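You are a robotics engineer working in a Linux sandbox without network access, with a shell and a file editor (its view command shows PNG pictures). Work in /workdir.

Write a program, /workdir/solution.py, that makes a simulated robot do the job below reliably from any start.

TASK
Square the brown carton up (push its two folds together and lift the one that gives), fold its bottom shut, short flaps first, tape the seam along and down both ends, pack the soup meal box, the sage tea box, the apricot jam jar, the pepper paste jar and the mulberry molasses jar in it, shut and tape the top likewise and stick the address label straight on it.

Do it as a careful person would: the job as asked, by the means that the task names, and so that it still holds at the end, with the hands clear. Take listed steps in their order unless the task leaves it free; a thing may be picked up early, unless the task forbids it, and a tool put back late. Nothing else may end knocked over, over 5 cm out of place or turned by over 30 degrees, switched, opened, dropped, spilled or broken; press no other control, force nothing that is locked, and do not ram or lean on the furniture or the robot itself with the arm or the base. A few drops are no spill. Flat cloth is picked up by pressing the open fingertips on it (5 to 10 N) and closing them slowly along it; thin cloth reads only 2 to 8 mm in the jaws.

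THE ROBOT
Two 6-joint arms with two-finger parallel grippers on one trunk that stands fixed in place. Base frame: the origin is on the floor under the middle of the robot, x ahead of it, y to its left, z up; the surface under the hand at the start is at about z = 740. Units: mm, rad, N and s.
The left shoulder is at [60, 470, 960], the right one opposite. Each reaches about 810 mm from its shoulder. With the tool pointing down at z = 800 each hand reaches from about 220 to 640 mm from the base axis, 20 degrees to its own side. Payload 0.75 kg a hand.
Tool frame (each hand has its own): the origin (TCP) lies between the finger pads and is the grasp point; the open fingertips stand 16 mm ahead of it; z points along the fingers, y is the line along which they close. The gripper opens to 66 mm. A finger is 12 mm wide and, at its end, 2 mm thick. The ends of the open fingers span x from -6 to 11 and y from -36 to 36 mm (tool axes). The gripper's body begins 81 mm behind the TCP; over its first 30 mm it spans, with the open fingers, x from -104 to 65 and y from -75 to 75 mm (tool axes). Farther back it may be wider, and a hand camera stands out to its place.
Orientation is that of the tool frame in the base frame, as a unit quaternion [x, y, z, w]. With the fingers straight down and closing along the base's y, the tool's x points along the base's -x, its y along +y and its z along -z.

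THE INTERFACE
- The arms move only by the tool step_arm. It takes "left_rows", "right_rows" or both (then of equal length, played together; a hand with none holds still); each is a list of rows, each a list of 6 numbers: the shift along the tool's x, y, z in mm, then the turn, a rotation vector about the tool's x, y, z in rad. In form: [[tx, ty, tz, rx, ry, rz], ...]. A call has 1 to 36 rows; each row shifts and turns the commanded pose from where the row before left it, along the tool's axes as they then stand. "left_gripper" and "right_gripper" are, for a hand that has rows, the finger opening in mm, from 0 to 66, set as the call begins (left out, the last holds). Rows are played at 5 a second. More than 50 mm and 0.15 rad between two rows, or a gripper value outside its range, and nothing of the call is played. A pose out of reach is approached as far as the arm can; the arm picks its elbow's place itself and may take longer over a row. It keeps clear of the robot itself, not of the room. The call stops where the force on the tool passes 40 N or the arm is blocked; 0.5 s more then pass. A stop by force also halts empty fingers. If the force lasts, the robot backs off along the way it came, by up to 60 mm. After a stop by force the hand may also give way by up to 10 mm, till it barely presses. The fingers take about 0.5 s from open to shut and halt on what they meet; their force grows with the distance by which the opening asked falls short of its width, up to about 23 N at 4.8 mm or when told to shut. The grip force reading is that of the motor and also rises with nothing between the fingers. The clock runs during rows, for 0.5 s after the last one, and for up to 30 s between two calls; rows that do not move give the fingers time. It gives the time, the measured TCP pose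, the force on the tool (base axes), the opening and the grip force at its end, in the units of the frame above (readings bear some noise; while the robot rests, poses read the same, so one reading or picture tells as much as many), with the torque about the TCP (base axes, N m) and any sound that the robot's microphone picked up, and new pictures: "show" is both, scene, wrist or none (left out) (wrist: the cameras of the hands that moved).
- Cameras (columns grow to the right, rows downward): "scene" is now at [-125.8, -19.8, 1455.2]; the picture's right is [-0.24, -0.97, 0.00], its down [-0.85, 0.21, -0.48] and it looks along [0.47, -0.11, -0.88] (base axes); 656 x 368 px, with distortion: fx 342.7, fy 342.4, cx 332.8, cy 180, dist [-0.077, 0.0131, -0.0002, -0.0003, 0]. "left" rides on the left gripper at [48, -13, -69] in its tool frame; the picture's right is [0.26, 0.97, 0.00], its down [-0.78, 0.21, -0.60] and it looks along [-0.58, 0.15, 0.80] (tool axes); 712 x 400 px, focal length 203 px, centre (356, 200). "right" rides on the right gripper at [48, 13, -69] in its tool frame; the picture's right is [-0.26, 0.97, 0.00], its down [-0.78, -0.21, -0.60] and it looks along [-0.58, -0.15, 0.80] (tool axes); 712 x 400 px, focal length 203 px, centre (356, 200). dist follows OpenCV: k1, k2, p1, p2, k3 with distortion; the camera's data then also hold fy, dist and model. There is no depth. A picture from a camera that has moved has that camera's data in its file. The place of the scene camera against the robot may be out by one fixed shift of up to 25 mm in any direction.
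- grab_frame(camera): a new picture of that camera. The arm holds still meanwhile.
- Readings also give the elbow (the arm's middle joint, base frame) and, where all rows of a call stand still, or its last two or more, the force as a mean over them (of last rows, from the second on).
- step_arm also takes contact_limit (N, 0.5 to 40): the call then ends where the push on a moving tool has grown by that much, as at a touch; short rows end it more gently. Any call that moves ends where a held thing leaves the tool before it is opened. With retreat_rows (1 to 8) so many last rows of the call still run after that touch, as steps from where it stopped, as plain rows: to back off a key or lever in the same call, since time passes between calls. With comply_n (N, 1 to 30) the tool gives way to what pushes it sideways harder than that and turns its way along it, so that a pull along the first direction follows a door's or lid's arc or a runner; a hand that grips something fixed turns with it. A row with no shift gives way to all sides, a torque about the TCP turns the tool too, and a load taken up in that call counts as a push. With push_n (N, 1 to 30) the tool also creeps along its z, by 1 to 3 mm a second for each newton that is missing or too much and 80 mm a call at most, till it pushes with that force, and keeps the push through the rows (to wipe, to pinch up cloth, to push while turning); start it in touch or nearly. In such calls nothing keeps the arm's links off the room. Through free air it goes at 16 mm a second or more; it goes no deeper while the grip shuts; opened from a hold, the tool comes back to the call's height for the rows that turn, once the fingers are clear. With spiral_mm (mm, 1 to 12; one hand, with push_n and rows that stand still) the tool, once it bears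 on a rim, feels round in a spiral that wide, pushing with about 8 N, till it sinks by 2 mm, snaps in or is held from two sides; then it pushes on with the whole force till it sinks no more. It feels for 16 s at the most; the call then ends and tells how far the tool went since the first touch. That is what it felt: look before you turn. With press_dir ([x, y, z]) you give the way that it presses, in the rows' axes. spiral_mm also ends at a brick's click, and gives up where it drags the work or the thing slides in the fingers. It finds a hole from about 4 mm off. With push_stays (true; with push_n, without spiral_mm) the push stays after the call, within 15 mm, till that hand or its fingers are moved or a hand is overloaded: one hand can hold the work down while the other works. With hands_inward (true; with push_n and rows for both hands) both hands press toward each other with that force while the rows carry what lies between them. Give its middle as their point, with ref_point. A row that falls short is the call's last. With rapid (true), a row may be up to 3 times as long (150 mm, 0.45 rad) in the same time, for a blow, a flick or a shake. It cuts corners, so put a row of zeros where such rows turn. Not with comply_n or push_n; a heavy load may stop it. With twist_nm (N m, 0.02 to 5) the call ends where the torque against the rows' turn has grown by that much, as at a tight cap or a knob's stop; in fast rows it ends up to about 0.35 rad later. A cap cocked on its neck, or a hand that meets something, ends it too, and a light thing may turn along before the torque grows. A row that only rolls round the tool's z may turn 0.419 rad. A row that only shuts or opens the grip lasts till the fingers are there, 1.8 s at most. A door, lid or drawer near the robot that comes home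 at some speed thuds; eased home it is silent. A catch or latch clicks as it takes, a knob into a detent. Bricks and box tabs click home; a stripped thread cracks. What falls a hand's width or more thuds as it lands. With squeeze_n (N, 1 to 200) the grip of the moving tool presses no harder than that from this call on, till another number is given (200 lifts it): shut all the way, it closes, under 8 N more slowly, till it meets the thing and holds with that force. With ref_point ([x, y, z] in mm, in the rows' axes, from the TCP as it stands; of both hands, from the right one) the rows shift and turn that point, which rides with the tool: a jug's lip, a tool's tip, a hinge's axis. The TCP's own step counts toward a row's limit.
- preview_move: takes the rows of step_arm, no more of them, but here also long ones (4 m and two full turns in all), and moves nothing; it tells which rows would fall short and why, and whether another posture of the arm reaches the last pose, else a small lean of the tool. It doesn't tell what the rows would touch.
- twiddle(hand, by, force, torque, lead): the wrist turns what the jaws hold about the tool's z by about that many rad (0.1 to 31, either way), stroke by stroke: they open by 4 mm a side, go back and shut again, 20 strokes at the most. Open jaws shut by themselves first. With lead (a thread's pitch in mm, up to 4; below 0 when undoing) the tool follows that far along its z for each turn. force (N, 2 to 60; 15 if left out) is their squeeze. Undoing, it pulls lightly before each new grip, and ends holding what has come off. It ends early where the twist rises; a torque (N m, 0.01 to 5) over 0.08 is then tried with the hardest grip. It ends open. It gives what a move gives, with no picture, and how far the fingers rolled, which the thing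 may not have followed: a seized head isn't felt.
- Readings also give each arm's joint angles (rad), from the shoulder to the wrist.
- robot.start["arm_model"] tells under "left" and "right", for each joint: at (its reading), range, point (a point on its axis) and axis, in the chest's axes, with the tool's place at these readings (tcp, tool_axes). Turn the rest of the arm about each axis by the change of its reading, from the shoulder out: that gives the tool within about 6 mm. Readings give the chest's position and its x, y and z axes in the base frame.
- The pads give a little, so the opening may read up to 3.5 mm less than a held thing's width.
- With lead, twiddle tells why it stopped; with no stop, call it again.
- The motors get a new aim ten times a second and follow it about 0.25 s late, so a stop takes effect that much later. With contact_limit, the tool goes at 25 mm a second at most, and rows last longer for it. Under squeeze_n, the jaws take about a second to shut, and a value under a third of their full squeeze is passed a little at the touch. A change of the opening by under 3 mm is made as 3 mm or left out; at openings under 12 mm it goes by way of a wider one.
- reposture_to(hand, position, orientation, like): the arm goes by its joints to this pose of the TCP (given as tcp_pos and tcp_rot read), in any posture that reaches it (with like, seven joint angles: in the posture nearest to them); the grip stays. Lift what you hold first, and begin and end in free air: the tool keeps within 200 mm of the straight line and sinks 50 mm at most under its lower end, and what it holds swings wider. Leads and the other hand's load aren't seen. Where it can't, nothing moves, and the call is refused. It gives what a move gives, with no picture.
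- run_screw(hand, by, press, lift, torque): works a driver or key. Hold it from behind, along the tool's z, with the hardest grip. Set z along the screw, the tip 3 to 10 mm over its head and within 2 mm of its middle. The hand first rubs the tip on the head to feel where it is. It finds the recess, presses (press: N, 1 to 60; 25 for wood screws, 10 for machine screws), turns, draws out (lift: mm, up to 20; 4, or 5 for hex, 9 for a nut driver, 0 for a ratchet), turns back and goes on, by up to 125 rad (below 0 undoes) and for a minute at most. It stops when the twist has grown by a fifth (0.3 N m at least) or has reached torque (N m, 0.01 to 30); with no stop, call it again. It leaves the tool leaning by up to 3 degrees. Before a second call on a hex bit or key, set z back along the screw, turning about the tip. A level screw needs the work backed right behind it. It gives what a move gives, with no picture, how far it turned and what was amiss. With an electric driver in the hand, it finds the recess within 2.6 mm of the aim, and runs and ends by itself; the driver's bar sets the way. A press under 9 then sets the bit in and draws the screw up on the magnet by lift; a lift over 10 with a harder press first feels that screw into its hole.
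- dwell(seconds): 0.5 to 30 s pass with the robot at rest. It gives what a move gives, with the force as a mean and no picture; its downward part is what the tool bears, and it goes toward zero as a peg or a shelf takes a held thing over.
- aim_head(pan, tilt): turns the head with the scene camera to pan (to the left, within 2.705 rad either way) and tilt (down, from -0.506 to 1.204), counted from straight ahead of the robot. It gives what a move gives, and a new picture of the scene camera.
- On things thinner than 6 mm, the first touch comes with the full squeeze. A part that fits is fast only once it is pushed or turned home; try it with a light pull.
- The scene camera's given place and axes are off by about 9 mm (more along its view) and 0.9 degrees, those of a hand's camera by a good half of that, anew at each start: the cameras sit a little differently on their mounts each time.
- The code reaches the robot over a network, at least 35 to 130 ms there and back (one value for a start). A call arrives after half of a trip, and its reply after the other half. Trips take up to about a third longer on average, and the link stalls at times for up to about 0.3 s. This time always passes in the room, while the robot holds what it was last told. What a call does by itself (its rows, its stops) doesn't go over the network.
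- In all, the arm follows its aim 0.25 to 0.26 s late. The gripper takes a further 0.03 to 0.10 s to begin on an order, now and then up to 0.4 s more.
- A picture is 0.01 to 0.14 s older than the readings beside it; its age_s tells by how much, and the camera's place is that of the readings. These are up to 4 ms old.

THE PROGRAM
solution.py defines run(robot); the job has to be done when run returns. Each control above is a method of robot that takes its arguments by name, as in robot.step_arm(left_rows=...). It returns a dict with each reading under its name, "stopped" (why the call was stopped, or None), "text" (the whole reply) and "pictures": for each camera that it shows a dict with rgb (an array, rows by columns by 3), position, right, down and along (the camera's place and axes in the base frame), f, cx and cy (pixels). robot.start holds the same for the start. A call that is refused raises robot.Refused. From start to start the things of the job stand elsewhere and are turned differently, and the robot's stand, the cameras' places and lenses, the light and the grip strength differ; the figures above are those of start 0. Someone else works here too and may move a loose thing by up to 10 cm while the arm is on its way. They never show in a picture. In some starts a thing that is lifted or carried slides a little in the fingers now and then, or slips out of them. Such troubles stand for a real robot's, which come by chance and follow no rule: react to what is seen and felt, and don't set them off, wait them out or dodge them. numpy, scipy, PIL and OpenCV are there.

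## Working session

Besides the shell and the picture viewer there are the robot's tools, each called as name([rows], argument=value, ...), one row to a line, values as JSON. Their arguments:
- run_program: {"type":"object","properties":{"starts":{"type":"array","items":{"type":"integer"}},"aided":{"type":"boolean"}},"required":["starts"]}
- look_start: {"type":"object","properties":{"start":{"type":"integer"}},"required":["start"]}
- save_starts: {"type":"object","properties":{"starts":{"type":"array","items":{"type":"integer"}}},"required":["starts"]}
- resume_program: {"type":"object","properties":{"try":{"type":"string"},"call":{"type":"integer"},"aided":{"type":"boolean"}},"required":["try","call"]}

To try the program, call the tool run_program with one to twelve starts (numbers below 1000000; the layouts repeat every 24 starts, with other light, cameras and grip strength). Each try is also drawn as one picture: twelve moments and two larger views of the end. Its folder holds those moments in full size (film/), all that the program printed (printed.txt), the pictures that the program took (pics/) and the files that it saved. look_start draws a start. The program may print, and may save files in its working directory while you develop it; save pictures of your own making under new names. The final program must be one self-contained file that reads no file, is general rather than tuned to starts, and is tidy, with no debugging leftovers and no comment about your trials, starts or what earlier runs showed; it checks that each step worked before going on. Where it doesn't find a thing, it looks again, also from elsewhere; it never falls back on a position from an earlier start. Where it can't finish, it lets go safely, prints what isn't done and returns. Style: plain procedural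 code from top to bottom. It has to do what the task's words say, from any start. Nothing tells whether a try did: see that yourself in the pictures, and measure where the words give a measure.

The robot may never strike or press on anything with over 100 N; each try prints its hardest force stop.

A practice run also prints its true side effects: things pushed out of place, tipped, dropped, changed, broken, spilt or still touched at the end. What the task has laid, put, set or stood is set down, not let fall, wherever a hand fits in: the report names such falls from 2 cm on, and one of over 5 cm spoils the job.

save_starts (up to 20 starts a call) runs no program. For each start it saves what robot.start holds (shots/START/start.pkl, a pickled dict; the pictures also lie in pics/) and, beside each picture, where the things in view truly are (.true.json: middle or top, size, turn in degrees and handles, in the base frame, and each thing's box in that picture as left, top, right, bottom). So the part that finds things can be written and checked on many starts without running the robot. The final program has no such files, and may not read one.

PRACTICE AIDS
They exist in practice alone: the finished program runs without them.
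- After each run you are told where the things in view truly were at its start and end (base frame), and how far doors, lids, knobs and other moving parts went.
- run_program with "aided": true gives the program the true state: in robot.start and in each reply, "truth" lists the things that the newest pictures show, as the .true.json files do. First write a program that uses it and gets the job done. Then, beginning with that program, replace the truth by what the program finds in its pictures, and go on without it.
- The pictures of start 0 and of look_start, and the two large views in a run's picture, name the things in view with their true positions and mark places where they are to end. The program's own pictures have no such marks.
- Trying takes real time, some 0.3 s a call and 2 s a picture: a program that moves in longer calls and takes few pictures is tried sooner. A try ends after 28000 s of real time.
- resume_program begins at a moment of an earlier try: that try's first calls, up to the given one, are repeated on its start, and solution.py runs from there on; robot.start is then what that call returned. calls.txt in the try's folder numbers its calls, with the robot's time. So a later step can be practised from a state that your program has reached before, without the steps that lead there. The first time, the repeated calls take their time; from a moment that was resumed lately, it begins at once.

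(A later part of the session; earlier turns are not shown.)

run_program(starts=[96,97,98,99,100,101,102,103,104,105,106,107])

```text
start 96: the program ran to its end; ended at 1331 s after 624 calls; force stops 0; side effects: none; picture: runs/185_start96/film.png
truly, at the start (base frame, mm): brown carton middle [395.0, -225.0, 742.0], turned -90.0 degrees; soup meal box middle [424.0, 32.0, 754.0], turned -46.0 degrees; brown carton inside top [350.0, -225.0, 818.0], turned -90.0 degrees; sage tea box middle [385.0, 181.0, 753.0], turned 118.0 degrees; apricot jam jar middle [268.0, 204.0, 770.0], turned 156.0 degrees; pepper paste jar middle [531.0, 94.0, 770.0], turned 77.0 degrees; mulberry molasses jar middle [290.0, 120.0, 770.0], turned -90.0 degrees; address label middle [520.0, -15.0, 815.0], turned -90.0 degrees; brown carton left wall middle [395.0, -190.0, 748.0], turned to 2.0 degrees (shut 90.0, open 0.0); brown carton left bottom flap middle [310.0, -190.0, 748.0], turned to 0.0 degrees (shut 90.0, open 0.0); brown carton front bottom flap middle [306.0, -225.0, 742.0], turned to 0.0 degrees (shut 90.0, open 0.0); brown carton left top flap middle [480.0, -190.0, 748.0], turned to 0.0 degrees (shut 90.0, open 0.0); brown carton front top flap middle [484.0, -225.0, 742.0], turned to 0.0 degrees (shut 90.0, open 0.0); brown carton back wall middle [395.0, -375.0, 751.0], turned to 178.0 degrees (shut 90.0, open 0.0); brown carton back bottom flap middle [306.0, -375.0, 751.0], turned to 0.0 degrees (shut 90.0, open 0.0); brown carton back top flap middle [484.0, -375.0, 751.0], turned to 0.0 degrees (shut 90.0, open 0.0)
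truly, at the end (base frame, mm): brown carton middle [427.0, -183.0, 792.0], turned -89.0 degrees; address label middle [381.0, -180.0, 845.0], turned -179.0 degrees; red tape gun middle [418.0, -605.0, 769.0], turned 11.0 degrees; brown carton right top flap middle [351.0, -258.0, 839.0], turned to 90.0 degrees (shut 90.0, open 0.0); brown carton right wall middle [351.0, -296.0, 792.0], turned to 89.7 degrees (shut 90.0, open 0.0); brown carton back top flap middle [311.0, -185.0, 843.0], turned to 90.3 degrees (shut 90.0, open 0.0)
truly, parts that move: brown carton left wall turns from 90 (shut) to 0 (open) degrees: 2 at the start, 2 to 135.1 on the way, 89.7 at the end; brown carton left bottom flap turns from 90 (shut) to 0 (open) degrees: 0 at the start, 0 to 107.5 on the way, 89.7 at the end; brown carton front bottom flap turns from 90 (shut) to 0 (open) degrees: 0 at the start, -0.9 to 90.3 on the way, 90 at the end; brown carton left top flap turns from 90 (shut) to 0 (open) degrees: 0 at the start, -103.8 to 107.1 on the way, 90 at the end; brown carton front top flap turns from 90 (shut) to 0 (open) degrees: 0 at the start, -100.9 to 90.3 on the way, 90.3 at the end; brown carton back wall turns from 90 (shut) to 0 (open) degrees: 178 at the start, 45 to 178 on the way, 90.3 at the end; brown carton back bottom flap turns from 90 (shut) to 0 (open) degrees: 0 at the start, -15.7 to 90.3 on the way, 90 at the end; brown carton back top flap turns from 90 (shut) to 0 (open) degrees: 0 at the start, -94.1 to 90.3 on the way, 90.3 at the end
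The carton is taped at both ends, packed and labelled.

start 97: the program ran to its end; ended at 1209 s after 578 calls; force stops 0; side effects: none; picture: runs/185_start97/film.png
truly, at the start (base frame, mm): brown carton middle [395.0, -125.0, 742.0], turned -90.0 degrees; soup meal box middle [389.0, 46.0, 754.0], turned 100.0 degrees; brown carton inside top [350.0, -125.0, 818.0], turned -90.0 degrees; sage tea box middle [405.0, 160.0, 753.0], turned -90.0 degrees; apricot jam jar middle [375.0, 254.0, 770.0], turned 74.0 degrees; pepper paste jar middle [564.0, -27.0, 770.0], turned -94.0 degrees; mulberry molasses jar middle [284.0, 251.0, 770.0], turned -175.0 degrees; address label middle [520.0, 85.0, 815.0], turned -90.0 degrees; brown carton left bottom flap middle [310.0, -90.0, 748.0], turned to 0.0 degrees (shut 90.0, open 0.0); brown carton front bottom flap middle [306.0, -125.0, 742.0], turned to 0.0 degrees (shut 90.0, open 0.0); brown carton left wall middle [395.0, -90.0, 748.0], turned to 2.0 degrees (shut 90.0, open 0.0); brown carton back bottom flap middle [306.0, -275.0, 751.0], turned to 0.0 degrees (shut 90.0, open 0.0); brown carton back wall middle [395.0, -275.0, 751.0], turned to 178.0 degrees (shut 90.0, open 0.0); brown carton left top flap middle [480.0, -90.0, 748.0], turned to 0.0 degrees (shut 90.0, open 0.0); brown carton front top flap middle [484.0, -125.0, 742.0], turned to 0.0 degrees (shut 90.0, open 0.0); brown carton back top flap middle [484.0, -275.0, 751.0], turned to 0.0 degrees (shut 90.0, open 0.0)
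truly, at the end (base frame, mm): brown carton middle [432.0, -177.0, 792.0], turned -89.0 degrees; address label middle [386.0, -175.0, 845.0], turned 180.0 degrees; red tape gun middle [422.0, -508.0, 769.0], turned 10.0 degrees; brown carton right top flap middle [356.0, -252.0, 839.0], turned to 90.0 degrees (shut 90.0, open 0.0); brown carton right wall middle [357.0, -290.0, 792.0], turned to 89.6 degrees (shut 90.0, open 0.0); brown carton back top flap middle [317.0, -180.0, 843.0], turned to 90.3 degrees (shut 90.0, open 0.0)
truly, parts that move: brown carton left bottom flap turns from 90 (shut) to 0 (open) degrees: 0 at the start, 0 to 110.3 on the way, 89.7 at the end; brown carton front bottom flap turns from 90 (shut) to 0 (open) degrees: 0 at the start, 0 to 90.3 on the way, 90 at the end; brown carton left wall turns from 90 (shut) to 0 (open) degrees: 2 at the start, 2 to 135.1 on the way, 89.6 at the end; brown carton back bottom flap turns from 90 (shut) to 0 (open) degrees: 0 at the start, -15.7 to 90.3 on the way, 90 at the end; brown carton back wall turns from 90 (shut) to 0 (open) degrees: 178 at the start, 45 to 178 on the way, 90.4 at the end; brown carton left top flap turns from 90 (shut) to 0 (open) degrees: 0 at the start, -104.5 to 109.9 on the way, 90 at the end; brown carton front top flap turns from 90 (shut) to 0 (open) degrees: 0 at the start, -99.8 to 90.3 on the way, 90.3 at the end; brown carton back top flap turns from 90 (shut) to 0 (open) degrees: 0 at the start, -95.6 to 90.3 on the way, 90.3 at the end
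The carton is taped at both ends, packed and labelled.

start 98: the program ran to its end; ended at 1228 s after 571 calls; force stops 0; side effects: none; picture: runs/185_start98/film.png
truly, at the start (base frame, mm): soup meal box middle [467.0, 75.0, 754.0], turned 82.0 degrees; brown carton inside top [423.0, -200.0, 818.0], turned -61.0 degrees; sage tea box middle [364.0, 56.0, 753.0], turned 161.0 degrees; apricot jam jar middle [447.0, 167.0, 770.0], turned -81.0 degrees; pepper paste jar middle [564.0, 270.0, 770.0], turned 8.0 degrees; mulberry molasses jar middle [408.0, 289.0, 770.0], turned -156.0 degrees; address label middle [646.0, 110.0, 815.0], turned -62.0 degrees; brown carton left bottom flap middle [371.0, -189.0, 748.0], turned to 0.0 degrees (shut 90.0, open 0.0); brown carton front bottom flap middle [385.0, -221.0, 742.0], turned to 0.0 degrees (shut 90.0, open 0.0); brown carton left wall middle [445.0, -147.0, 748.0], turned to 2.0 degrees (shut 90.0, open 0.0); brown carton left top flap middle [519.0, -106.0, 748.0], turned to 0.0 degrees (shut 90.0, open 0.0); brown carton front top flap middle [540.0, -135.0, 742.0], turned to 0.0 degrees (shut 90.0, open 0.0); brown carton back bottom flap middle [458.0, -352.0, 751.0], turned to 0.0 degrees (shut 90.0, open 0.0)
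truly, at the end (base frame, mm): brown carton middle [448.0, -148.0, 792.0], turned -90.0 degrees; address label middle [401.0, -143.0, 845.0], turned 179.0 degrees; brown carton right top flap middle [370.0, -222.0, 839.0], turned to 90.0 degrees (shut 90.0, open 0.0); brown carton right wall middle [370.0, -260.0, 792.0], turned to 89.9 degrees (shut 90.0, open 0.0); red tape gun middle [524.0, -509.0, 769.0], turned 9.0 degrees
truly, parts that move: brown carton left bottom flap turns from 90 (shut) to 0 (open) degrees: 0 at the start, 0 to 108.9 on the way, 89.8 at the end; brown carton front bottom flap turns from 90 (shut) to 0 (open) degrees: 0 at the start, 0 to 90.3 on the way, 90.1 at the end; brown carton left wall turns from 90 (shut) to 0 (open) degrees: 2 at the start, 2 to 135.1 on the way, 89.9 at the end; brown carton left top flap turns from 90 (shut) to 0 (open) degrees: 0 at the start, -104.9 to 110 on the way, 90 at the end; brown carton front top flap turns from 90 (shut) to 0 (open) degrees: 0 at the start, -99.1 to 90.3 on the way, 90.3 at the end; brown carton back bottom flap turns from 90 (shut) to 0 (open) degrees: 0 at the start, -17 to 90.3 on the way, 90.1 at the end; brown carton back top flap turns from 90 (shut) to 0 (open) degrees: 0 at the start, -97.1 to 90.3 on the way, 90.3 at the end; brown carton back wall turns from 90 (shut) to 0 (open) degrees: 178 at the start, 45 to 178 on the way, 90.1 at the end
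The carton is taped at both ends, packed and labelled.

start 99: the program ran to its end; ended at 1256 s after 593 calls; force stops 0; side effects: none; picture: runs/185_start99/film.png
truly, at the start (base frame, mm): soup meal box middle [485.0, 230.0, 754.0], turned 58.0 degrees; brown carton inside top [436.0, -172.0, 818.0], turned -121.0 degrees; sage tea box middle [405.0, 124.0, 753.0], turned -106.0 degrees; apricot jam jar middle [323.0, -24.0, 770.0], turned -71.0 degrees; pepper paste jar middle [474.0, 19.0, 770.0], turned 57.0 degrees; mulberry molasses jar middle [321.0, 260.0, 770.0], turned -96.0 degrees; address label middle [595.0, 72.0, 815.0], turned -61.0 degrees; brown carton back bottom flap middle [321.0, -279.0, 751.0], turned to 0.0 degrees (shut 90.0, open 0.0); brown carton back wall middle [398.0, -324.0, 751.0], turned to 178.0 degrees (shut 90.0, open 0.0); brown carton front bottom flap middle [398.0, -150.0, 742.0], turned to 0.0 degrees (shut 90.0, open 0.0); brown carton left bottom flap middle [419.0, -122.0, 748.0], turned to 0.0 degrees (shut 90.0, open 0.0); brown carton left wall middle [492.0, -165.0, 748.0], turned to 2.0 degrees (shut 90.0, open 0.0); brown carton back top flap middle [474.0, -369.0, 751.0], turned to 0.0 degrees (shut 90.0, open 0.0); brown carton front top flap middle [551.0, -240.0, 742.0], turned to 0.0 degrees (shut 90.0, open 0.0); brown carton left top flap middle [565.0, -208.0, 748.0], turned to 0.0 degrees (shut 90.0, open 0.0); label feeder middle [617.0, 85.0, 777.0], turned -61.0 degrees
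truly, at the end (base frame, mm): brown carton middle [434.0, -139.0, 792.0], turned -88.0 degrees; address label middle [388.0, -137.0, 845.0], turned -179.0 degrees; red tape gun middle [467.0, -556.0, 769.0], turned 9.0 degrees; brown carton right top flap middle [360.0, -215.0, 839.0], turned to 90.0 degrees (shut 90.0, open 0.0); brown carton right wall middle [361.0, -253.0, 792.0], turned to 89.9 degrees (shut 90.0, open 0.0)
truly, parts that move: brown carton back bottom flap turns from 90 (shut) to 0 (open) degrees: 0 at the start, -17.1 to 90.3 on the way, 90 at the end; brown carton back wall turns from 90 (shut) to 0 (open) degrees: 178 at the start, 45 to 178 on the way, 90.1 at the end; brown carton front bottom flap turns from 90 (shut) to 0 (open) degrees: 0 at the start, -0.5 to 90.3 on the way, 90 at the end; brown carton left bottom flap turns from 90 (shut) to 0 (open) degrees: 0 at the start, 0 to 98.4 on the way, 89.7 at the end; brown carton left wall turns from 90 (shut) to 0 (open) degrees: 2 at the start, 2 to 135.1 on the way, 89.9 at the end; brown carton back top flap turns from 90 (shut) to 0 (open) degrees: 0 at the start, -92.8 to 90.3 on the way, 90.3 at the end; brown carton front top flap turns from 90 (shut) to 0 (open) degrees: 0 at the start, -99.9 to 90.3 on the way, 90.3 at the end; brown carton left top flap turns from 90 (shut) to 0 (open) degrees: 0 at the start, -102.4 to 100.4 on the way, 90 at the end
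The carton is taped at both ends, packed and labelled.

start 100: the program ran to its end; ended at 777 s after 388 calls; force stops 0; side effects: none; picture: runs/185_start100/film.png
truly, at the start (base frame, mm): soup meal box middle [406.0, 44.0, 754.0], turned -85.0 degrees; brown carton inside top [305.0, -193.0, 818.0], turned -62.0 degrees; sage tea box middle [533.0, 246.0, 753.0], turned -175.0 degrees; apricot jam jar middle [290.0, 29.0, 770.0], turned -85.0 degrees; pepper paste jar middle [372.0, 189.0, 770.0], turned -111.0 degrees; mulberry molasses jar middle [348.0, 314.0, 770.0], turned -172.0 degrees; address label middle [520.0, 62.0, 815.0], turned -112.0 degrees; brown carton left wall middle [328.0, -140.0, 748.0], turned to 2.0 degrees (shut 90.0, open 0.0); brown carton left top flap middle [403.0, -100.0, 748.0], turned to 0.0 degrees (shut 90.0, open 0.0); brown carton front top flap middle [423.0, -129.0, 742.0], turned to 0.0 degrees (shut 90.0, open 0.0); brown carton back wall middle [415.0, -304.0, 751.0], turned to 178.0 degrees (shut 90.0, open 0.0); brown carton left bottom flap middle [253.0, -181.0, 748.0], turned to 0.0 degrees (shut 90.0, open 0.0); brown carton front bottom flap middle [266.0, -213.0, 742.0], turned to 0.0 degrees (shut 90.0, open 0.0); brown carton back top flap middle [493.0, -262.0, 751.0], turned to 0.0 degrees (shut 90.0, open 0.0); brown carton back bottom flap middle [337.0, -346.0, 751.0], turned to 0.0 degrees (shut 90.0, open 0.0); label feeder middle [544.0, 53.0, 777.0], turned -112.0 degrees
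truly, at the end (base frame, mm): brown carton middle [421.0, -23.0, 792.0], turned -87.0 degrees; soup meal box middle [345.0, -93.0, 761.0], turned -176.0 degrees; sage tea box middle [346.0, -93.0, 788.0], turned -176.0 degrees; apricot jam jar middle [339.0, 56.0, 778.0], turned 97.0 degrees; pepper paste jar middle [385.0, -4.0, 776.0], turned -152.0 degrees; mulberry molasses jar middle [309.0, -10.0, 776.0], turned 41.0 degrees; address label middle [520.0, 62.0, 815.0], turned -112.0 degrees; brown carton left top flap middle [336.0, 114.0, 863.0], turned to -51.8 degrees (shut 90.0, open 0.0); brown carton left wall middle [338.0, 84.0, 792.0], turned to 89.7 degrees (shut 90.0, open 0.0); brown carton left bottom flap middle [340.0, 46.0, 745.0], turned to 89.7 degrees (shut 90.0, open 0.0); brown carton back top flap middle [239.0, -34.0, 869.0], turned to -47.5 degrees (shut 90.0, open 0.0); brown carton back wall middle [267.0, -32.0, 792.0], turned to 90.3 degrees (shut 90.0, open 0.0); brown carton front top flap middle [449.0, -22.0, 869.0], turned to -46.7 degrees (shut 90.0, open 0.0); brown carton front bottom flap middle [383.0, -25.0, 742.0], turned to 90.0 degrees (shut 90.0, open 0.0); label feeder middle [544.0, 53.0, 777.0], turned -112.0 degrees; brown carton right bottom flap middle [348.0, -101.0, 745.0], turned to 89.7 degrees (shut 90.0, open 0.0)
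truly, parts that move: brown carton left wall turns from 90 (shut) to 0 (open) degrees: 2 at the start, 2 to 135 on the way, 89.7 at the end; brown carton left top flap turns from 90 (shut) to 0 (open) degrees: 0 at the start, -103.9 to 0 on the way, -51.8 at the end; brown carton front top flap turns from 90 (shut) to 0 (open) degrees: 0 at the start, -94.5 to 2.7 on the way, -46.7 at the end; brown carton back wall turns from 90 (shut) to 0 (open) degrees: 178 at the start, 45 to 178 on the way, 90.3 at the end; brown carton left bottom flap turns from 90 (shut) to 0 (open) degrees: 0 at the start, 0 to 108.1 on the way, 89.7 at the end; brown carton front bottom flap turns from 90 (shut) to 0 (open) degrees: 0 at the start, 0 to 90.3 on the way, 90 at the end; brown carton back top flap turns from 90 (shut) to 0 (open) degrees: 0 at the start, -95.7 to 5.5 on the way, -47.5 at the end; brown carton back bottom flap turns from 90 (shut) to 0 (open) degrees: 0 at the start, -15.7 to 90.3 on the way, 90 at the end
Stopped: a place is out of the left arm's reach. Not done: shut the top, tape the top, stick the label on.

start 101: the program ran to its end; ended at 1310 s after 621 calls; force stops 0; side effects: none; picture: runs/185_start101/film.png
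truly, at the start (base frame, mm): soup meal box middle [491.0, 46.0, 754.0], turned 113.0 degrees; brown carton inside top [472.0, -200.0, 818.0], turned -84.0 degrees; sage tea box middle [484.0, 156.0, 753.0], turned 14.0 degrees; apricot jam jar middle [357.0, -8.0, 770.0], turned -111.0 degrees; pepper paste jar middle [350.0, 102.0, 770.0], turned -80.0 degrees; mulberry molasses jar middle [326.0, 181.0, 770.0], turned 20.0 degrees; address label middle [595.0, 32.0, 815.0], turned -95.0 degrees; brown carton left bottom flap middle [429.0, -169.0, 748.0], turned to 0.0 degrees (shut 90.0, open 0.0); brown carton front bottom flap middle [428.0, -205.0, 742.0], turned to 0.0 degrees (shut 90.0, open 0.0); brown carton left wall middle [513.0, -161.0, 748.0], turned to 2.0 degrees (shut 90.0, open 0.0); brown carton back bottom flap middle [443.0, -354.0, 751.0], turned to 0.0 degrees (shut 90.0, open 0.0)
truly, at the end (base frame, mm): brown carton middle [429.0, -182.0, 792.0], turned -90.0 degrees; address label middle [384.0, -179.0, 845.0], turned -180.0 degrees; brown carton right top flap middle [352.0, -255.0, 839.0], turned to 90.0 degrees (shut 90.0, open 0.0); brown carton right wall middle [351.0, -293.0, 792.0], turned to 90.0 degrees (shut 90.0, open 0.0); red tape gun middle [473.0, -559.0, 769.0], turned 9.0 degrees; brown carton back top flap middle [313.0, -181.0, 843.0], turned to 90.3 degrees (shut 90.0, open 0.0)
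truly, parts that move: brown carton left bottom flap turns from 90 (shut) to 0 (open) degrees: 0 at the start, 0 to 106.7 on the way, 89.7 at the end; brown carton front bottom flap turns from 90 (shut) to 0 (open) degrees: 0 at the start, 0 to 90.3 on the way, 90 at the end; brown carton left wall turns from 90 (shut) to 0 (open) degrees: 2 at the start, 2 to 135.1 on the way, 90 at the end; brown carton back bottom flap turns from 90 (shut) to 0 (open) degrees: 0 at the start, -16.7 to 90.3 on the way, 90 at the end; brown carton left top flap turns from 90 (shut) to 0 (open) degrees: 0 at the start, -103 to 107.1 on the way, 90 at the end; brown carton back wall turns from 90 (shut) to 0 (open) degrees: 178 at the start, 45 to 178 on the way, 90 at the end; brown carton front top flap turns from 90 (shut) to 0 (open) degrees: 0 at the start, -102.4 to 90.3 on the way, 90.3 at the end; brown carton back top flap turns from 90 (shut) to 0 (open) degrees: 0 at the start, -94.9 to 90.3 on the way, 90.3 at the end
The carton is taped at both ends, packed and labelled.

start 102: the program ran to its end; ended at 1313 s after 623 calls; force stops 0; side effects: none; picture: runs/185_start102/film.png
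truly, at the start (base frame, mm): brown carton middle [434.0, -204.0, 742.0], turned -111.0 degrees; soup meal box middle [491.0, 7.0, 754.0], turned -147.0 degrees; brown carton inside top [392.0, -188.0, 818.0], turned -111.0 degrees; sage tea box middle [461.0, 212.0, 753.0], turned 90.0 degrees; apricot jam jar middle [376.0, 9.0, 770.0], turned -19.0 degrees; pepper paste jar middle [391.0, 120.0, 770.0], turned 26.0 degrees; mulberry molasses jar middle [316.0, 215.0, 770.0], turned 142.0 degrees; address label middle [614.0, 46.0, 815.0], turned -69.0 degrees; brown carton left bottom flap middle [367.0, -140.0, 748.0], turned to 0.0 degrees (shut 90.0, open 0.0); brown carton front bottom flap middle [351.0, -172.0, 742.0], turned to 0.0 degrees (shut 90.0, open 0.0); brown carton back bottom flap middle [297.0, -311.0, 751.0], turned to 0.0 degrees (shut 90.0, open 0.0); brown carton left wall middle [446.0, -171.0, 748.0], turned to 2.0 degrees (shut 90.0, open 0.0); brown carton back wall middle [379.0, -344.0, 751.0], turned to 178.0 degrees (shut 90.0, open 0.0); brown carton left top flap middle [525.0, -202.0, 748.0], turned to 0.0 degrees (shut 90.0, open 0.0); brown carton front top flap middle [516.0, -236.0, 742.0], turned to 0.0 degrees (shut 90.0, open 0.0); label feeder middle [638.0, 55.0, 777.0], turned -69.0 degrees
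truly, at the end (base frame, mm): brown carton middle [430.0, -138.0, 792.0], turned -90.0 degrees; address label middle [386.0, -130.0, 845.0], turned 178.0 degrees; red tape gun middle [472.0, -555.0, 769.0], turned 9.0 degrees; brown carton right top flap middle [353.0, -212.0, 839.0], turned to 90.0 degrees (shut 90.0, open 0.0); brown carton right wall middle [354.0, -251.0, 792.0], turned to 89.5 degrees (shut 90.0, open 0.0)
truly, parts that move: brown carton left bottom flap turns from 90 (shut) to 0 (open) degrees: 0 at the start, 0 to 108.6 on the way, 89.7 at the end; brown carton front bottom flap turns from 90 (shut) to 0 (open) degrees: 0 at the start, 0 to 90.3 on the way, 90 at the end; brown carton back bottom flap turns from 90 (shut) to 0 (open) degrees: 0 at the start, -16.6 to 90.3 on the way, 90 at the end; brown carton left wall turns from 90 (shut) to 0 (open) degrees: 2 at the start, 2 to 135.1 on the way, 89.5 at the end; brown carton back wall turns from 90 (shut) to 0 (open) degrees: 178 at the start, 45 to 178 on the way, 90.5 at the end; brown carton left top flap turns from 90 (shut) to 0 (open) degrees: 0 at the start, -102.7 to 109.1 on the way, 90 at the end; brown carton front top flap turns from 90 (shut) to 0 (open) degrees: 0 at the start, -97.4 to 90.3 on the way, 90.3 at the end; brown carton back top flap turns from 90 (shut) to 0 (open) degrees: 0 at the start, -94.5 to 90.3 on the way, 90.3 at the end
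The carton is taped at both ends, packed and labelled.

start 103: the program ran to its end; ended at 996 s after 543 calls; force stops 5, the hardest at 52 N; side effects: pc sage on the floor; pc carton is still touched; picture: runs/185_start103/film.png
truly, at the start (base frame, mm): brown carton middle [405.0, -257.0, 742.0], turned -93.0 degrees; soup meal box middle [417.0, 26.0, 754.0], turned -80.0 degrees; brown carton inside top [361.0, -255.0, 818.0], turned -93.0 degrees; sage tea box middle [335.0, 161.0, 753.0], turned -154.0 degrees; apricot jam jar middle [384.0, -52.0, 770.0], turned 5.0 degrees; pepper paste jar middle [283.0, 47.0, 770.0], turned -65.0 degrees; mulberry molasses jar middle [481.0, 150.0, 770.0], turned 138.0 degrees; address label middle [530.0, -17.0, 815.0], turned -97.0 degrees; brown carton front bottom flap middle [317.0, -253.0, 742.0], turned to 0.0 degrees (shut 90.0, open 0.0); brown carton back bottom flap middle [310.0, -403.0, 751.0], turned to 0.0 degrees (shut 90.0, open 0.0); brown carton back wall middle [398.0, -407.0, 751.0], turned to 178.0 degrees (shut 90.0, open 0.0); brown carton left bottom flap middle [322.0, -218.0, 748.0], turned to 0.0 degrees (shut 90.0, open 0.0); brown carton left wall middle [407.0, -222.0, 748.0], turned to 2.0 degrees (shut 90.0, open 0.0); brown carton front top flap middle [494.0, -262.0, 742.0], turned to 0.0 degrees (shut 90.0, open 0.0); brown carton back top flap middle [487.0, -411.0, 751.0], turned to 0.0 degrees (shut 90.0, open 0.0); brown carton left top flap middle [492.0, -226.0, 748.0], turned to 0.0 degrees (shut 90.0, open 0.0)
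truly, at the end (base frame, mm): brown carton middle [205.0, 265.0, 866.0], turned -74.0 degrees; soup meal box middle [404.0, 311.0, 754.0], turned -32.0 degrees; brown carton inside top [279.0, 286.0, 911.0], turned -74.0 degrees; apricot jam jar middle [575.0, 261.0, 770.0], turned -25.0 degrees; pepper paste jar middle [495.0, 339.0, 770.0], turned -35.0 degrees; mulberry molasses jar middle [575.0, 338.0, 770.0], turned 93.0 degrees; address label middle [530.0, -17.0, 815.0], turned -97.0 degrees; red tape gun middle [402.0, 35.0, 789.0], turned -81.0 degrees; brown carton right wall middle [309.0, 178.0, 866.0], turned to 90.0 degrees (shut 90.0, open 0.0); brown carton right bottom flap middle [299.0, 215.0, 913.0], turned to 89.7 degrees (shut 90.0, open 0.0); brown carton right top flap middle [309.0, 179.0, 782.0], turned to 1.5 degrees (shut 90.0, open 0.0); label feeder middle [556.0, -20.0, 777.0], turned -97.0 degrees; brown carton left bottom flap middle [259.0, 357.0, 913.0], turned to 89.7 degrees (shut 90.0, open 0.0); brown carton left wall middle [249.0, 393.0, 866.0], turned to 90.0 degrees (shut 90.0, open 0.0); brown carton front bottom flap middle [242.0, 275.0, 917.0], turned to 89.7 degrees (shut 90.0, open 0.0); brown carton back bottom flap middle [316.0, 296.0, 918.0], turned to 89.2 degrees (shut 90.0, open 0.0)
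truly, parts that move: brown carton front bottom flap turns from 90 (shut) to 0 (open) degrees: 0 at the start, -0.9 to 90.3 on the way, 89.7 at the end; brown carton back bottom flap turns from 90 (shut) to 0 (open) degrees: 0 at the start, -17 to 90.3 on the way, 89.2 at the end; brown carton back wall turns from 90 (shut) to 0 (open) degrees: 178 at the start, 45 to 178 on the way, 90 at the end; brown carton left bottom flap turns from 90 (shut) to 0 (open) degrees: 0 at the start, 0 to 107.6 on the way, 89.7 at the end; brown carton left wall turns from 90 (shut) to 0 (open) degrees: 2 at the start, 2 to 135.1 on the way, 90 at the end; brown carton front top flap turns from 90 (shut) to 0 (open) degrees: 0 at the start, -2.2 to 3.4 on the way, -0.5 at the end; brown carton back top flap turns from 90 (shut) to 0 (open) degrees: 0 at the start, 0 to 4 on the way, 1 at the end; brown carton left top flap turns from 90 (shut) to 0 (open) degrees: 0 at the start, -0.2 to 0 on the way, -0.2 at the end
Stopped: the fallen tape gun cannot be picked up. Not done: tape the bottom, turn the carton over, spread the top flaps, pack the soup meal box, pack the sage tea box, pack the apricot jam jar, pack the pepper paste jar, pack the mulberry molasses jar, shut the top, tape the top, stick the label on.

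start 104: the program ran to its end; ended at 1265 s after 585 calls; force stops 0; side effects: none; picture: runs/185_start104/film.png
truly, at the start (base frame, mm): brown carton middle [360.0, -129.0, 742.0], turned -84.0 degrees; soup meal box middle [443.0, 84.0, 754.0], turned -20.0 degrees; brown carton inside top [316.0, -134.0, 818.0], turned -84.0 degrees; sage tea box middle [349.0, 209.0, 753.0], turned -149.0 degrees; apricot jam jar middle [327.0, 105.0, 770.0], turned 175.0 degrees; pepper paste jar middle [574.0, 201.0, 770.0], turned -75.0 degrees; mulberry molasses jar middle [446.0, 263.0, 770.0], turned 148.0 degrees; address label middle [551.0, 75.0, 815.0], turned -78.0 degrees; brown carton left wall middle [357.0, -94.0, 748.0], turned to 2.0 degrees (shut 90.0, open 0.0); brown carton left bottom flap middle [272.0, -103.0, 748.0], turned to 0.0 degrees (shut 90.0, open 0.0); brown carton left top flap middle [442.0, -86.0, 748.0], turned to 0.0 degrees (shut 90.0, open 0.0); brown carton front bottom flap middle [272.0, -138.0, 742.0], turned to 0.0 degrees (shut 90.0, open 0.0); brown carton front top flap middle [449.0, -121.0, 742.0], turned to 0.0 degrees (shut 90.0, open 0.0); brown carton back wall middle [375.0, -279.0, 751.0], turned to 178.0 degrees (shut 90.0, open 0.0); brown carton back bottom flap middle [287.0, -287.0, 751.0], turned to 0.0 degrees (shut 90.0, open 0.0); brown carton back top flap middle [463.0, -270.0, 751.0], turned to 0.0 degrees (shut 90.0, open 0.0)
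truly, at the end (base frame, mm): brown carton middle [427.0, -170.0, 792.0], turned -90.0 degrees; address label middle [380.0, -166.0, 845.0], turned -180.0 degrees; brown carton right top flap middle [350.0, -244.0, 839.0], turned to 90.0 degrees (shut 90.0, open 0.0); brown carton right wall middle [351.0, -282.0, 792.0], turned to 89.4 degrees (shut 90.0, open 0.0); red tape gun middle [475.0, -505.0, 769.0], turned 10.0 degrees; brown carton back top flap middle [312.0, -171.0, 843.0], turned to 90.3 degrees (shut 90.0, open 0.0)
truly, parts that move: brown carton left wall turns from 90 (shut) to 0 (open) degrees: 2 at the start, 2 to 135.1 on the way, 89.4 at the end; brown carton left bottom flap turns from 90 (shut) to 0 (open) degrees: 0 at the start, 0 to 105.6 on the way, 89.7 at the end; brown carton left top flap turns from 90 (shut) to 0 (open) degrees: 0 at the start, -103.7 to 109.6 on the way, 90 at the end; brown carton front bottom flap turns from 90 (shut) to 0 (open) degrees: 0 at the start, -0.1 to 90.3 on the way, 90 at the end; brown carton front top flap turns from 90 (shut) to 0 (open) degrees: 0 at the start, -99.3 to 90.3 on the way, 90.3 at the end; brown carton back wall turns from 90 (shut) to 0 (open) degrees: 178 at the start, 45 to 178 on the way, 90.6 at the end; brown carton back bottom flap turns from 90 (shut) to 0 (open) degrees: 0 at the start, -17.1 to 90.3 on the way, 90 at the end; brown carton back top flap turns from 90 (shut) to 0 (open) degrees: 0 at the start, -98.4 to 90.3 on the way, 90.3 at the end
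The carton is taped at both ends, packed and labelled.

start 105: the program ran to its end; ended at 1234 s after 560 calls; force stops 0; side effects: none; picture: runs/185_start105/film.png
truly, at the start (base frame, mm): brown carton middle [445.0, -75.0, 742.0], turned -90.0 degrees; soup meal box middle [422.0, 96.0, 754.0], turned 0.0 degrees; brown carton inside top [400.0, -75.0, 818.0], turned -90.0 degrees; sage tea box middle [455.0, 210.0, 753.0], turned -90.0 degrees; apricot jam jar middle [349.0, 120.0, 770.0], turned 83.0 degrees; pepper paste jar middle [490.0, 285.0, 770.0], turned 82.0 degrees; mulberry molasses jar middle [343.0, 239.0, 770.0], turned -113.0 degrees; address label middle [570.0, 135.0, 815.0], turned -90.0 degrees; brown carton left bottom flap middle [360.0, -40.0, 748.0], turned to 0.0 degrees (shut 90.0, open 0.0); brown carton front bottom flap middle [356.0, -75.0, 742.0], turned to 0.0 degrees (shut 90.0, open 0.0); brown carton left wall middle [445.0, -40.0, 748.0], turned to 2.0 degrees (shut 90.0, open 0.0); brown carton back bottom flap middle [356.0, -225.0, 751.0], turned to 0.0 degrees (shut 90.0, open 0.0); label feeder middle [596.0, 135.0, 777.0], turned -90.0 degrees; brown carton back wall middle [445.0, -225.0, 751.0], turned to 178.0 degrees (shut 90.0, open 0.0); brown carton left top flap middle [530.0, -40.0, 748.0], turned to 0.0 degrees (shut 90.0, open 0.0); brown carton front top flap middle [534.0, -75.0, 742.0], turned to 0.0 degrees (shut 90.0, open 0.0)
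truly, at the end (base frame, mm): brown carton middle [424.0, -175.0, 792.0], turned -90.0 degrees; address label middle [377.0, -167.0, 845.0], turned 179.0 degrees; brown carton right top flap middle [347.0, -249.0, 839.0], turned to 90.0 degrees (shut 90.0, open 0.0); brown carton right wall middle [347.0, -287.0, 792.0], turned to 89.3 degrees (shut 90.0, open 0.0); red tape gun middle [472.0, -455.0, 769.0], turned 10.0 degrees; brown carton back top flap middle [309.0, -176.0, 843.0], turned to 90.3 degrees (shut 90.0, open 0.0)
truly, parts that move: brown carton left bottom flap turns from 90 (shut) to 0 (open) degrees: 0 at the start, 0 to 107.3 on the way, 89.7 at the end; brown carton front bottom flap turns from 90 (shut) to 0 (open) degrees: 0 at the start, 0 to 90.3 on the way, 90 at the end; brown carton left wall turns from 90 (shut) to 0 (open) degrees: 2 at the start, 2 to 135.1 on the way, 89.3 at the end; brown carton back bottom flap turns from 90 (shut) to 0 (open) degrees: 0 at the start, -16.1 to 90.3 on the way, 90 at the end; brown carton back wall turns from 90 (shut) to 0 (open) degrees: 178 at the start, 45 to 178 on the way, 90.7 at the end; brown carton left top flap turns from 90 (shut) to 0 (open) degrees: 0 at the start, -104.4 to 106.7 on the way, 90 at the end; brown carton front top flap turns from 90 (shut) to 0 (open) degrees: 0 at the start, -97.3 to 90.3 on the way, 90.3 at the end; brown carton back top flap turns from 90 (shut) to 0 (open) degrees: 0 at the start, -94.9 to 90.3 on the way, 90.3 at the end
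The carton is taped at both ends, packed and labelled.

start 106: the program ran to its end; ended at 1199 s after 581 calls; force stops 0; side effects: none; picture: runs/185_start106/film.png
truly, at the start (base frame, mm): brown carton middle [380.0, -197.0, 742.0], turned -94.0 degrees; soup meal box middle [477.0, 59.0, 754.0], turned 40.0 degrees; brown carton inside top [336.0, -194.0, 818.0], turned -94.0 degrees; sage tea box middle [525.0, 180.0, 753.0], turned 80.0 degrees; apricot jam jar middle [367.0, 8.0, 770.0], turned -179.0 degrees; pepper paste jar middle [310.0, 116.0, 770.0], turned 78.0 degrees; mulberry molasses jar middle [322.0, 264.0, 770.0], turned -172.0 degrees; address label middle [603.0, 50.0, 815.0], turned -117.0 degrees; brown carton left wall middle [383.0, -162.0, 748.0], turned to 2.0 degrees (shut 90.0, open 0.0); brown carton left bottom flap middle [298.0, -156.0, 748.0], turned to 0.0 degrees (shut 90.0, open 0.0); brown carton front bottom flap middle [291.0, -190.0, 742.0], turned to 0.0 degrees (shut 90.0, open 0.0); brown carton back wall middle [369.0, -346.0, 751.0], turned to 178.0 degrees (shut 90.0, open 0.0); brown carton back bottom flap middle [280.0, -340.0, 751.0], turned to 0.0 degrees (shut 90.0, open 0.0); brown carton left top flap middle [467.0, -168.0, 748.0], turned to 0.0 degrees (shut 90.0, open 0.0); brown carton front top flap middle [469.0, -203.0, 742.0], turned to 0.0 degrees (shut 90.0, open 0.0); brown carton back top flap middle [458.0, -353.0, 751.0], turned to 0.0 degrees (shut 90.0, open 0.0)
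truly, at the end (base frame, mm): brown carton middle [432.0, -175.0, 792.0], turned -89.0 degrees; address label middle [384.0, -172.0, 845.0], turned -180.0 degrees; brown carton right top flap middle [356.0, -250.0, 839.0], turned to 90.0 degrees (shut 90.0, open 0.0); brown carton right wall middle [357.0, -288.0, 792.0], turned to 89.9 degrees (shut 90.0, open 0.0); red tape gun middle [467.0, -557.0, 769.0], turned 9.0 degrees; brown carton back top flap middle [316.0, -177.0, 843.0], turned to 90.3 degrees (shut 90.0, open 0.0)
truly, parts that move: brown carton left wall turns from 90 (shut) to 0 (open) degrees: 2 at the start, 2 to 135.1 on the way, 89.9 at the end; brown carton left bottom flap turns from 90 (shut) to 0 (open) degrees: 0 at the start, 0 to 110.1 on the way, 89.8 at the end; brown carton front bottom flap turns from 90 (shut) to 0 (open) degrees: 0 at the start, 0 to 90.3 on the way, 90 at the end; brown carton back wall turns from 90 (shut) to 0 (open) degrees: 178 at the start, 45 to 178 on the way, 90.1 at the end; brown carton back bottom flap turns from 90 (shut) to 0 (open) degrees: 0 at the start, -17.1 to 90.3 on the way, 90.1 at the end; brown carton left top flap turns from 90 (shut) to 0 (open) degrees: 0 at the start, -104.8 to 110.3 on the way, 90 at the end; brown carton front top flap turns from 90 (shut) to 0 (open) degrees: 0 at the start, -103 to 90.3 on the way, 90.3 at the end; brown carton back top flap turns from 90 (shut) to 0 (open) degrees: 0 at the start, -97.8 to 90.3 on the way, 90.3 at the end
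The carton is taped at both ends, packed and labelled.

start 107: the program ran to its end; ended at 1388 s after 634 calls; force stops 1, the hardest at 42 N; side effects: none; picture: runs/185_start107/film.png
truly, at the start (base frame, mm): brown carton middle [320.0, -176.0, 742.0], turned -88.0 degrees; soup meal box middle [420.0, 26.0, 754.0], turned -98.0 degrees; brown carton inside top [276.0, -177.0, 818.0], turned -88.0 degrees; sage tea box middle [310.0, 174.0, 753.0], turned 0.0 degrees; apricot jam jar middle [442.0, 292.0, 770.0], turned 111.0 degrees; pepper paste jar middle [297.0, 272.0, 770.0], turned -96.0 degrees; mulberry molasses jar middle [291.0, 52.0, 770.0], turned -47.0 degrees; address label middle [541.0, 67.0, 815.0], turned -92.0 degrees; brown carton left top flap middle [404.0, -138.0, 748.0], turned to 0.0 degrees (shut 90.0, open 0.0); brown carton front top flap middle [409.0, -173.0, 742.0], turned to 0.0 degrees (shut 90.0, open 0.0); brown carton left wall middle [319.0, -140.0, 748.0], turned to 2.0 degrees (shut 90.0, open 0.0); brown carton back top flap middle [414.0, -322.0, 751.0], turned to 0.0 degrees (shut 90.0, open 0.0); brown carton back wall middle [325.0, -325.0, 751.0], turned to 178.0 degrees (shut 90.0, open 0.0); brown carton left bottom flap middle [234.0, -143.0, 748.0], turned to 0.0 degrees (shut 90.0, open 0.0); brown carton front bottom flap middle [232.0, -178.0, 742.0], turned to 0.0 degrees (shut 90.0, open 0.0); brown carton back bottom flap middle [237.0, -328.0, 751.0], turned to 0.0 degrees (shut 90.0, open 0.0)
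truly, at the end (base frame, mm): brown carton middle [431.0, -181.0, 792.0], turned -90.0 degrees; pepper paste jar middle [397.0, -160.0, 776.0], turned -50.0 degrees; mulberry molasses jar middle [320.0, -161.0, 776.0], turned 133.0 degrees; address label middle [541.0, 67.0, 815.0], turned -92.0 degrees; brown carton right top flap middle [354.0, -255.0, 841.0], turned to 87.2 degrees (shut 90.0, open 0.0)
truly, parts that move: brown carton left top flap turns from 90 (shut) to 0 (open) degrees: 0 at the start, -103.3 to 107.4 on the way, 87 at the end; brown carton front top flap turns from 90 (shut) to 0 (open) degrees: 0 at the start, -102.8 to 90.3 on the way, 47.2 at the end; brown carton left wall turns from 90 (shut) to 0 (open) degrees: 2 at the start, 2 to 135.1 on the way, 89.6 at the end; brown carton back top flap turns from 90 (shut) to 0 (open) degrees: 0 at the start, -94.7 to 90.3 on the way, 50.2 at the end; brown carton back wall turns from 90 (shut) to 0 (open) degrees: 178 at the start, 45 to 178 on the way, 90.4 at the end; brown carton left bottom flap turns from 90 (shut) to 0 (open) degrees: 0 at the start, 0 to 106.3 on the way, 89.7 at the end; brown carton front bottom flap turns from 90 (shut) to 0 (open) degrees: 0 at the start, 0 to 90.3 on the way, 90 at the end; brown carton back bottom flap turns from 90 (shut) to 0 (open) degrees: 0 at the start, -16.1 to 90.3 on the way, 90 at the end
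Stopped: the tape gun has run into something. Not done: tape the top, stick the label on.
```

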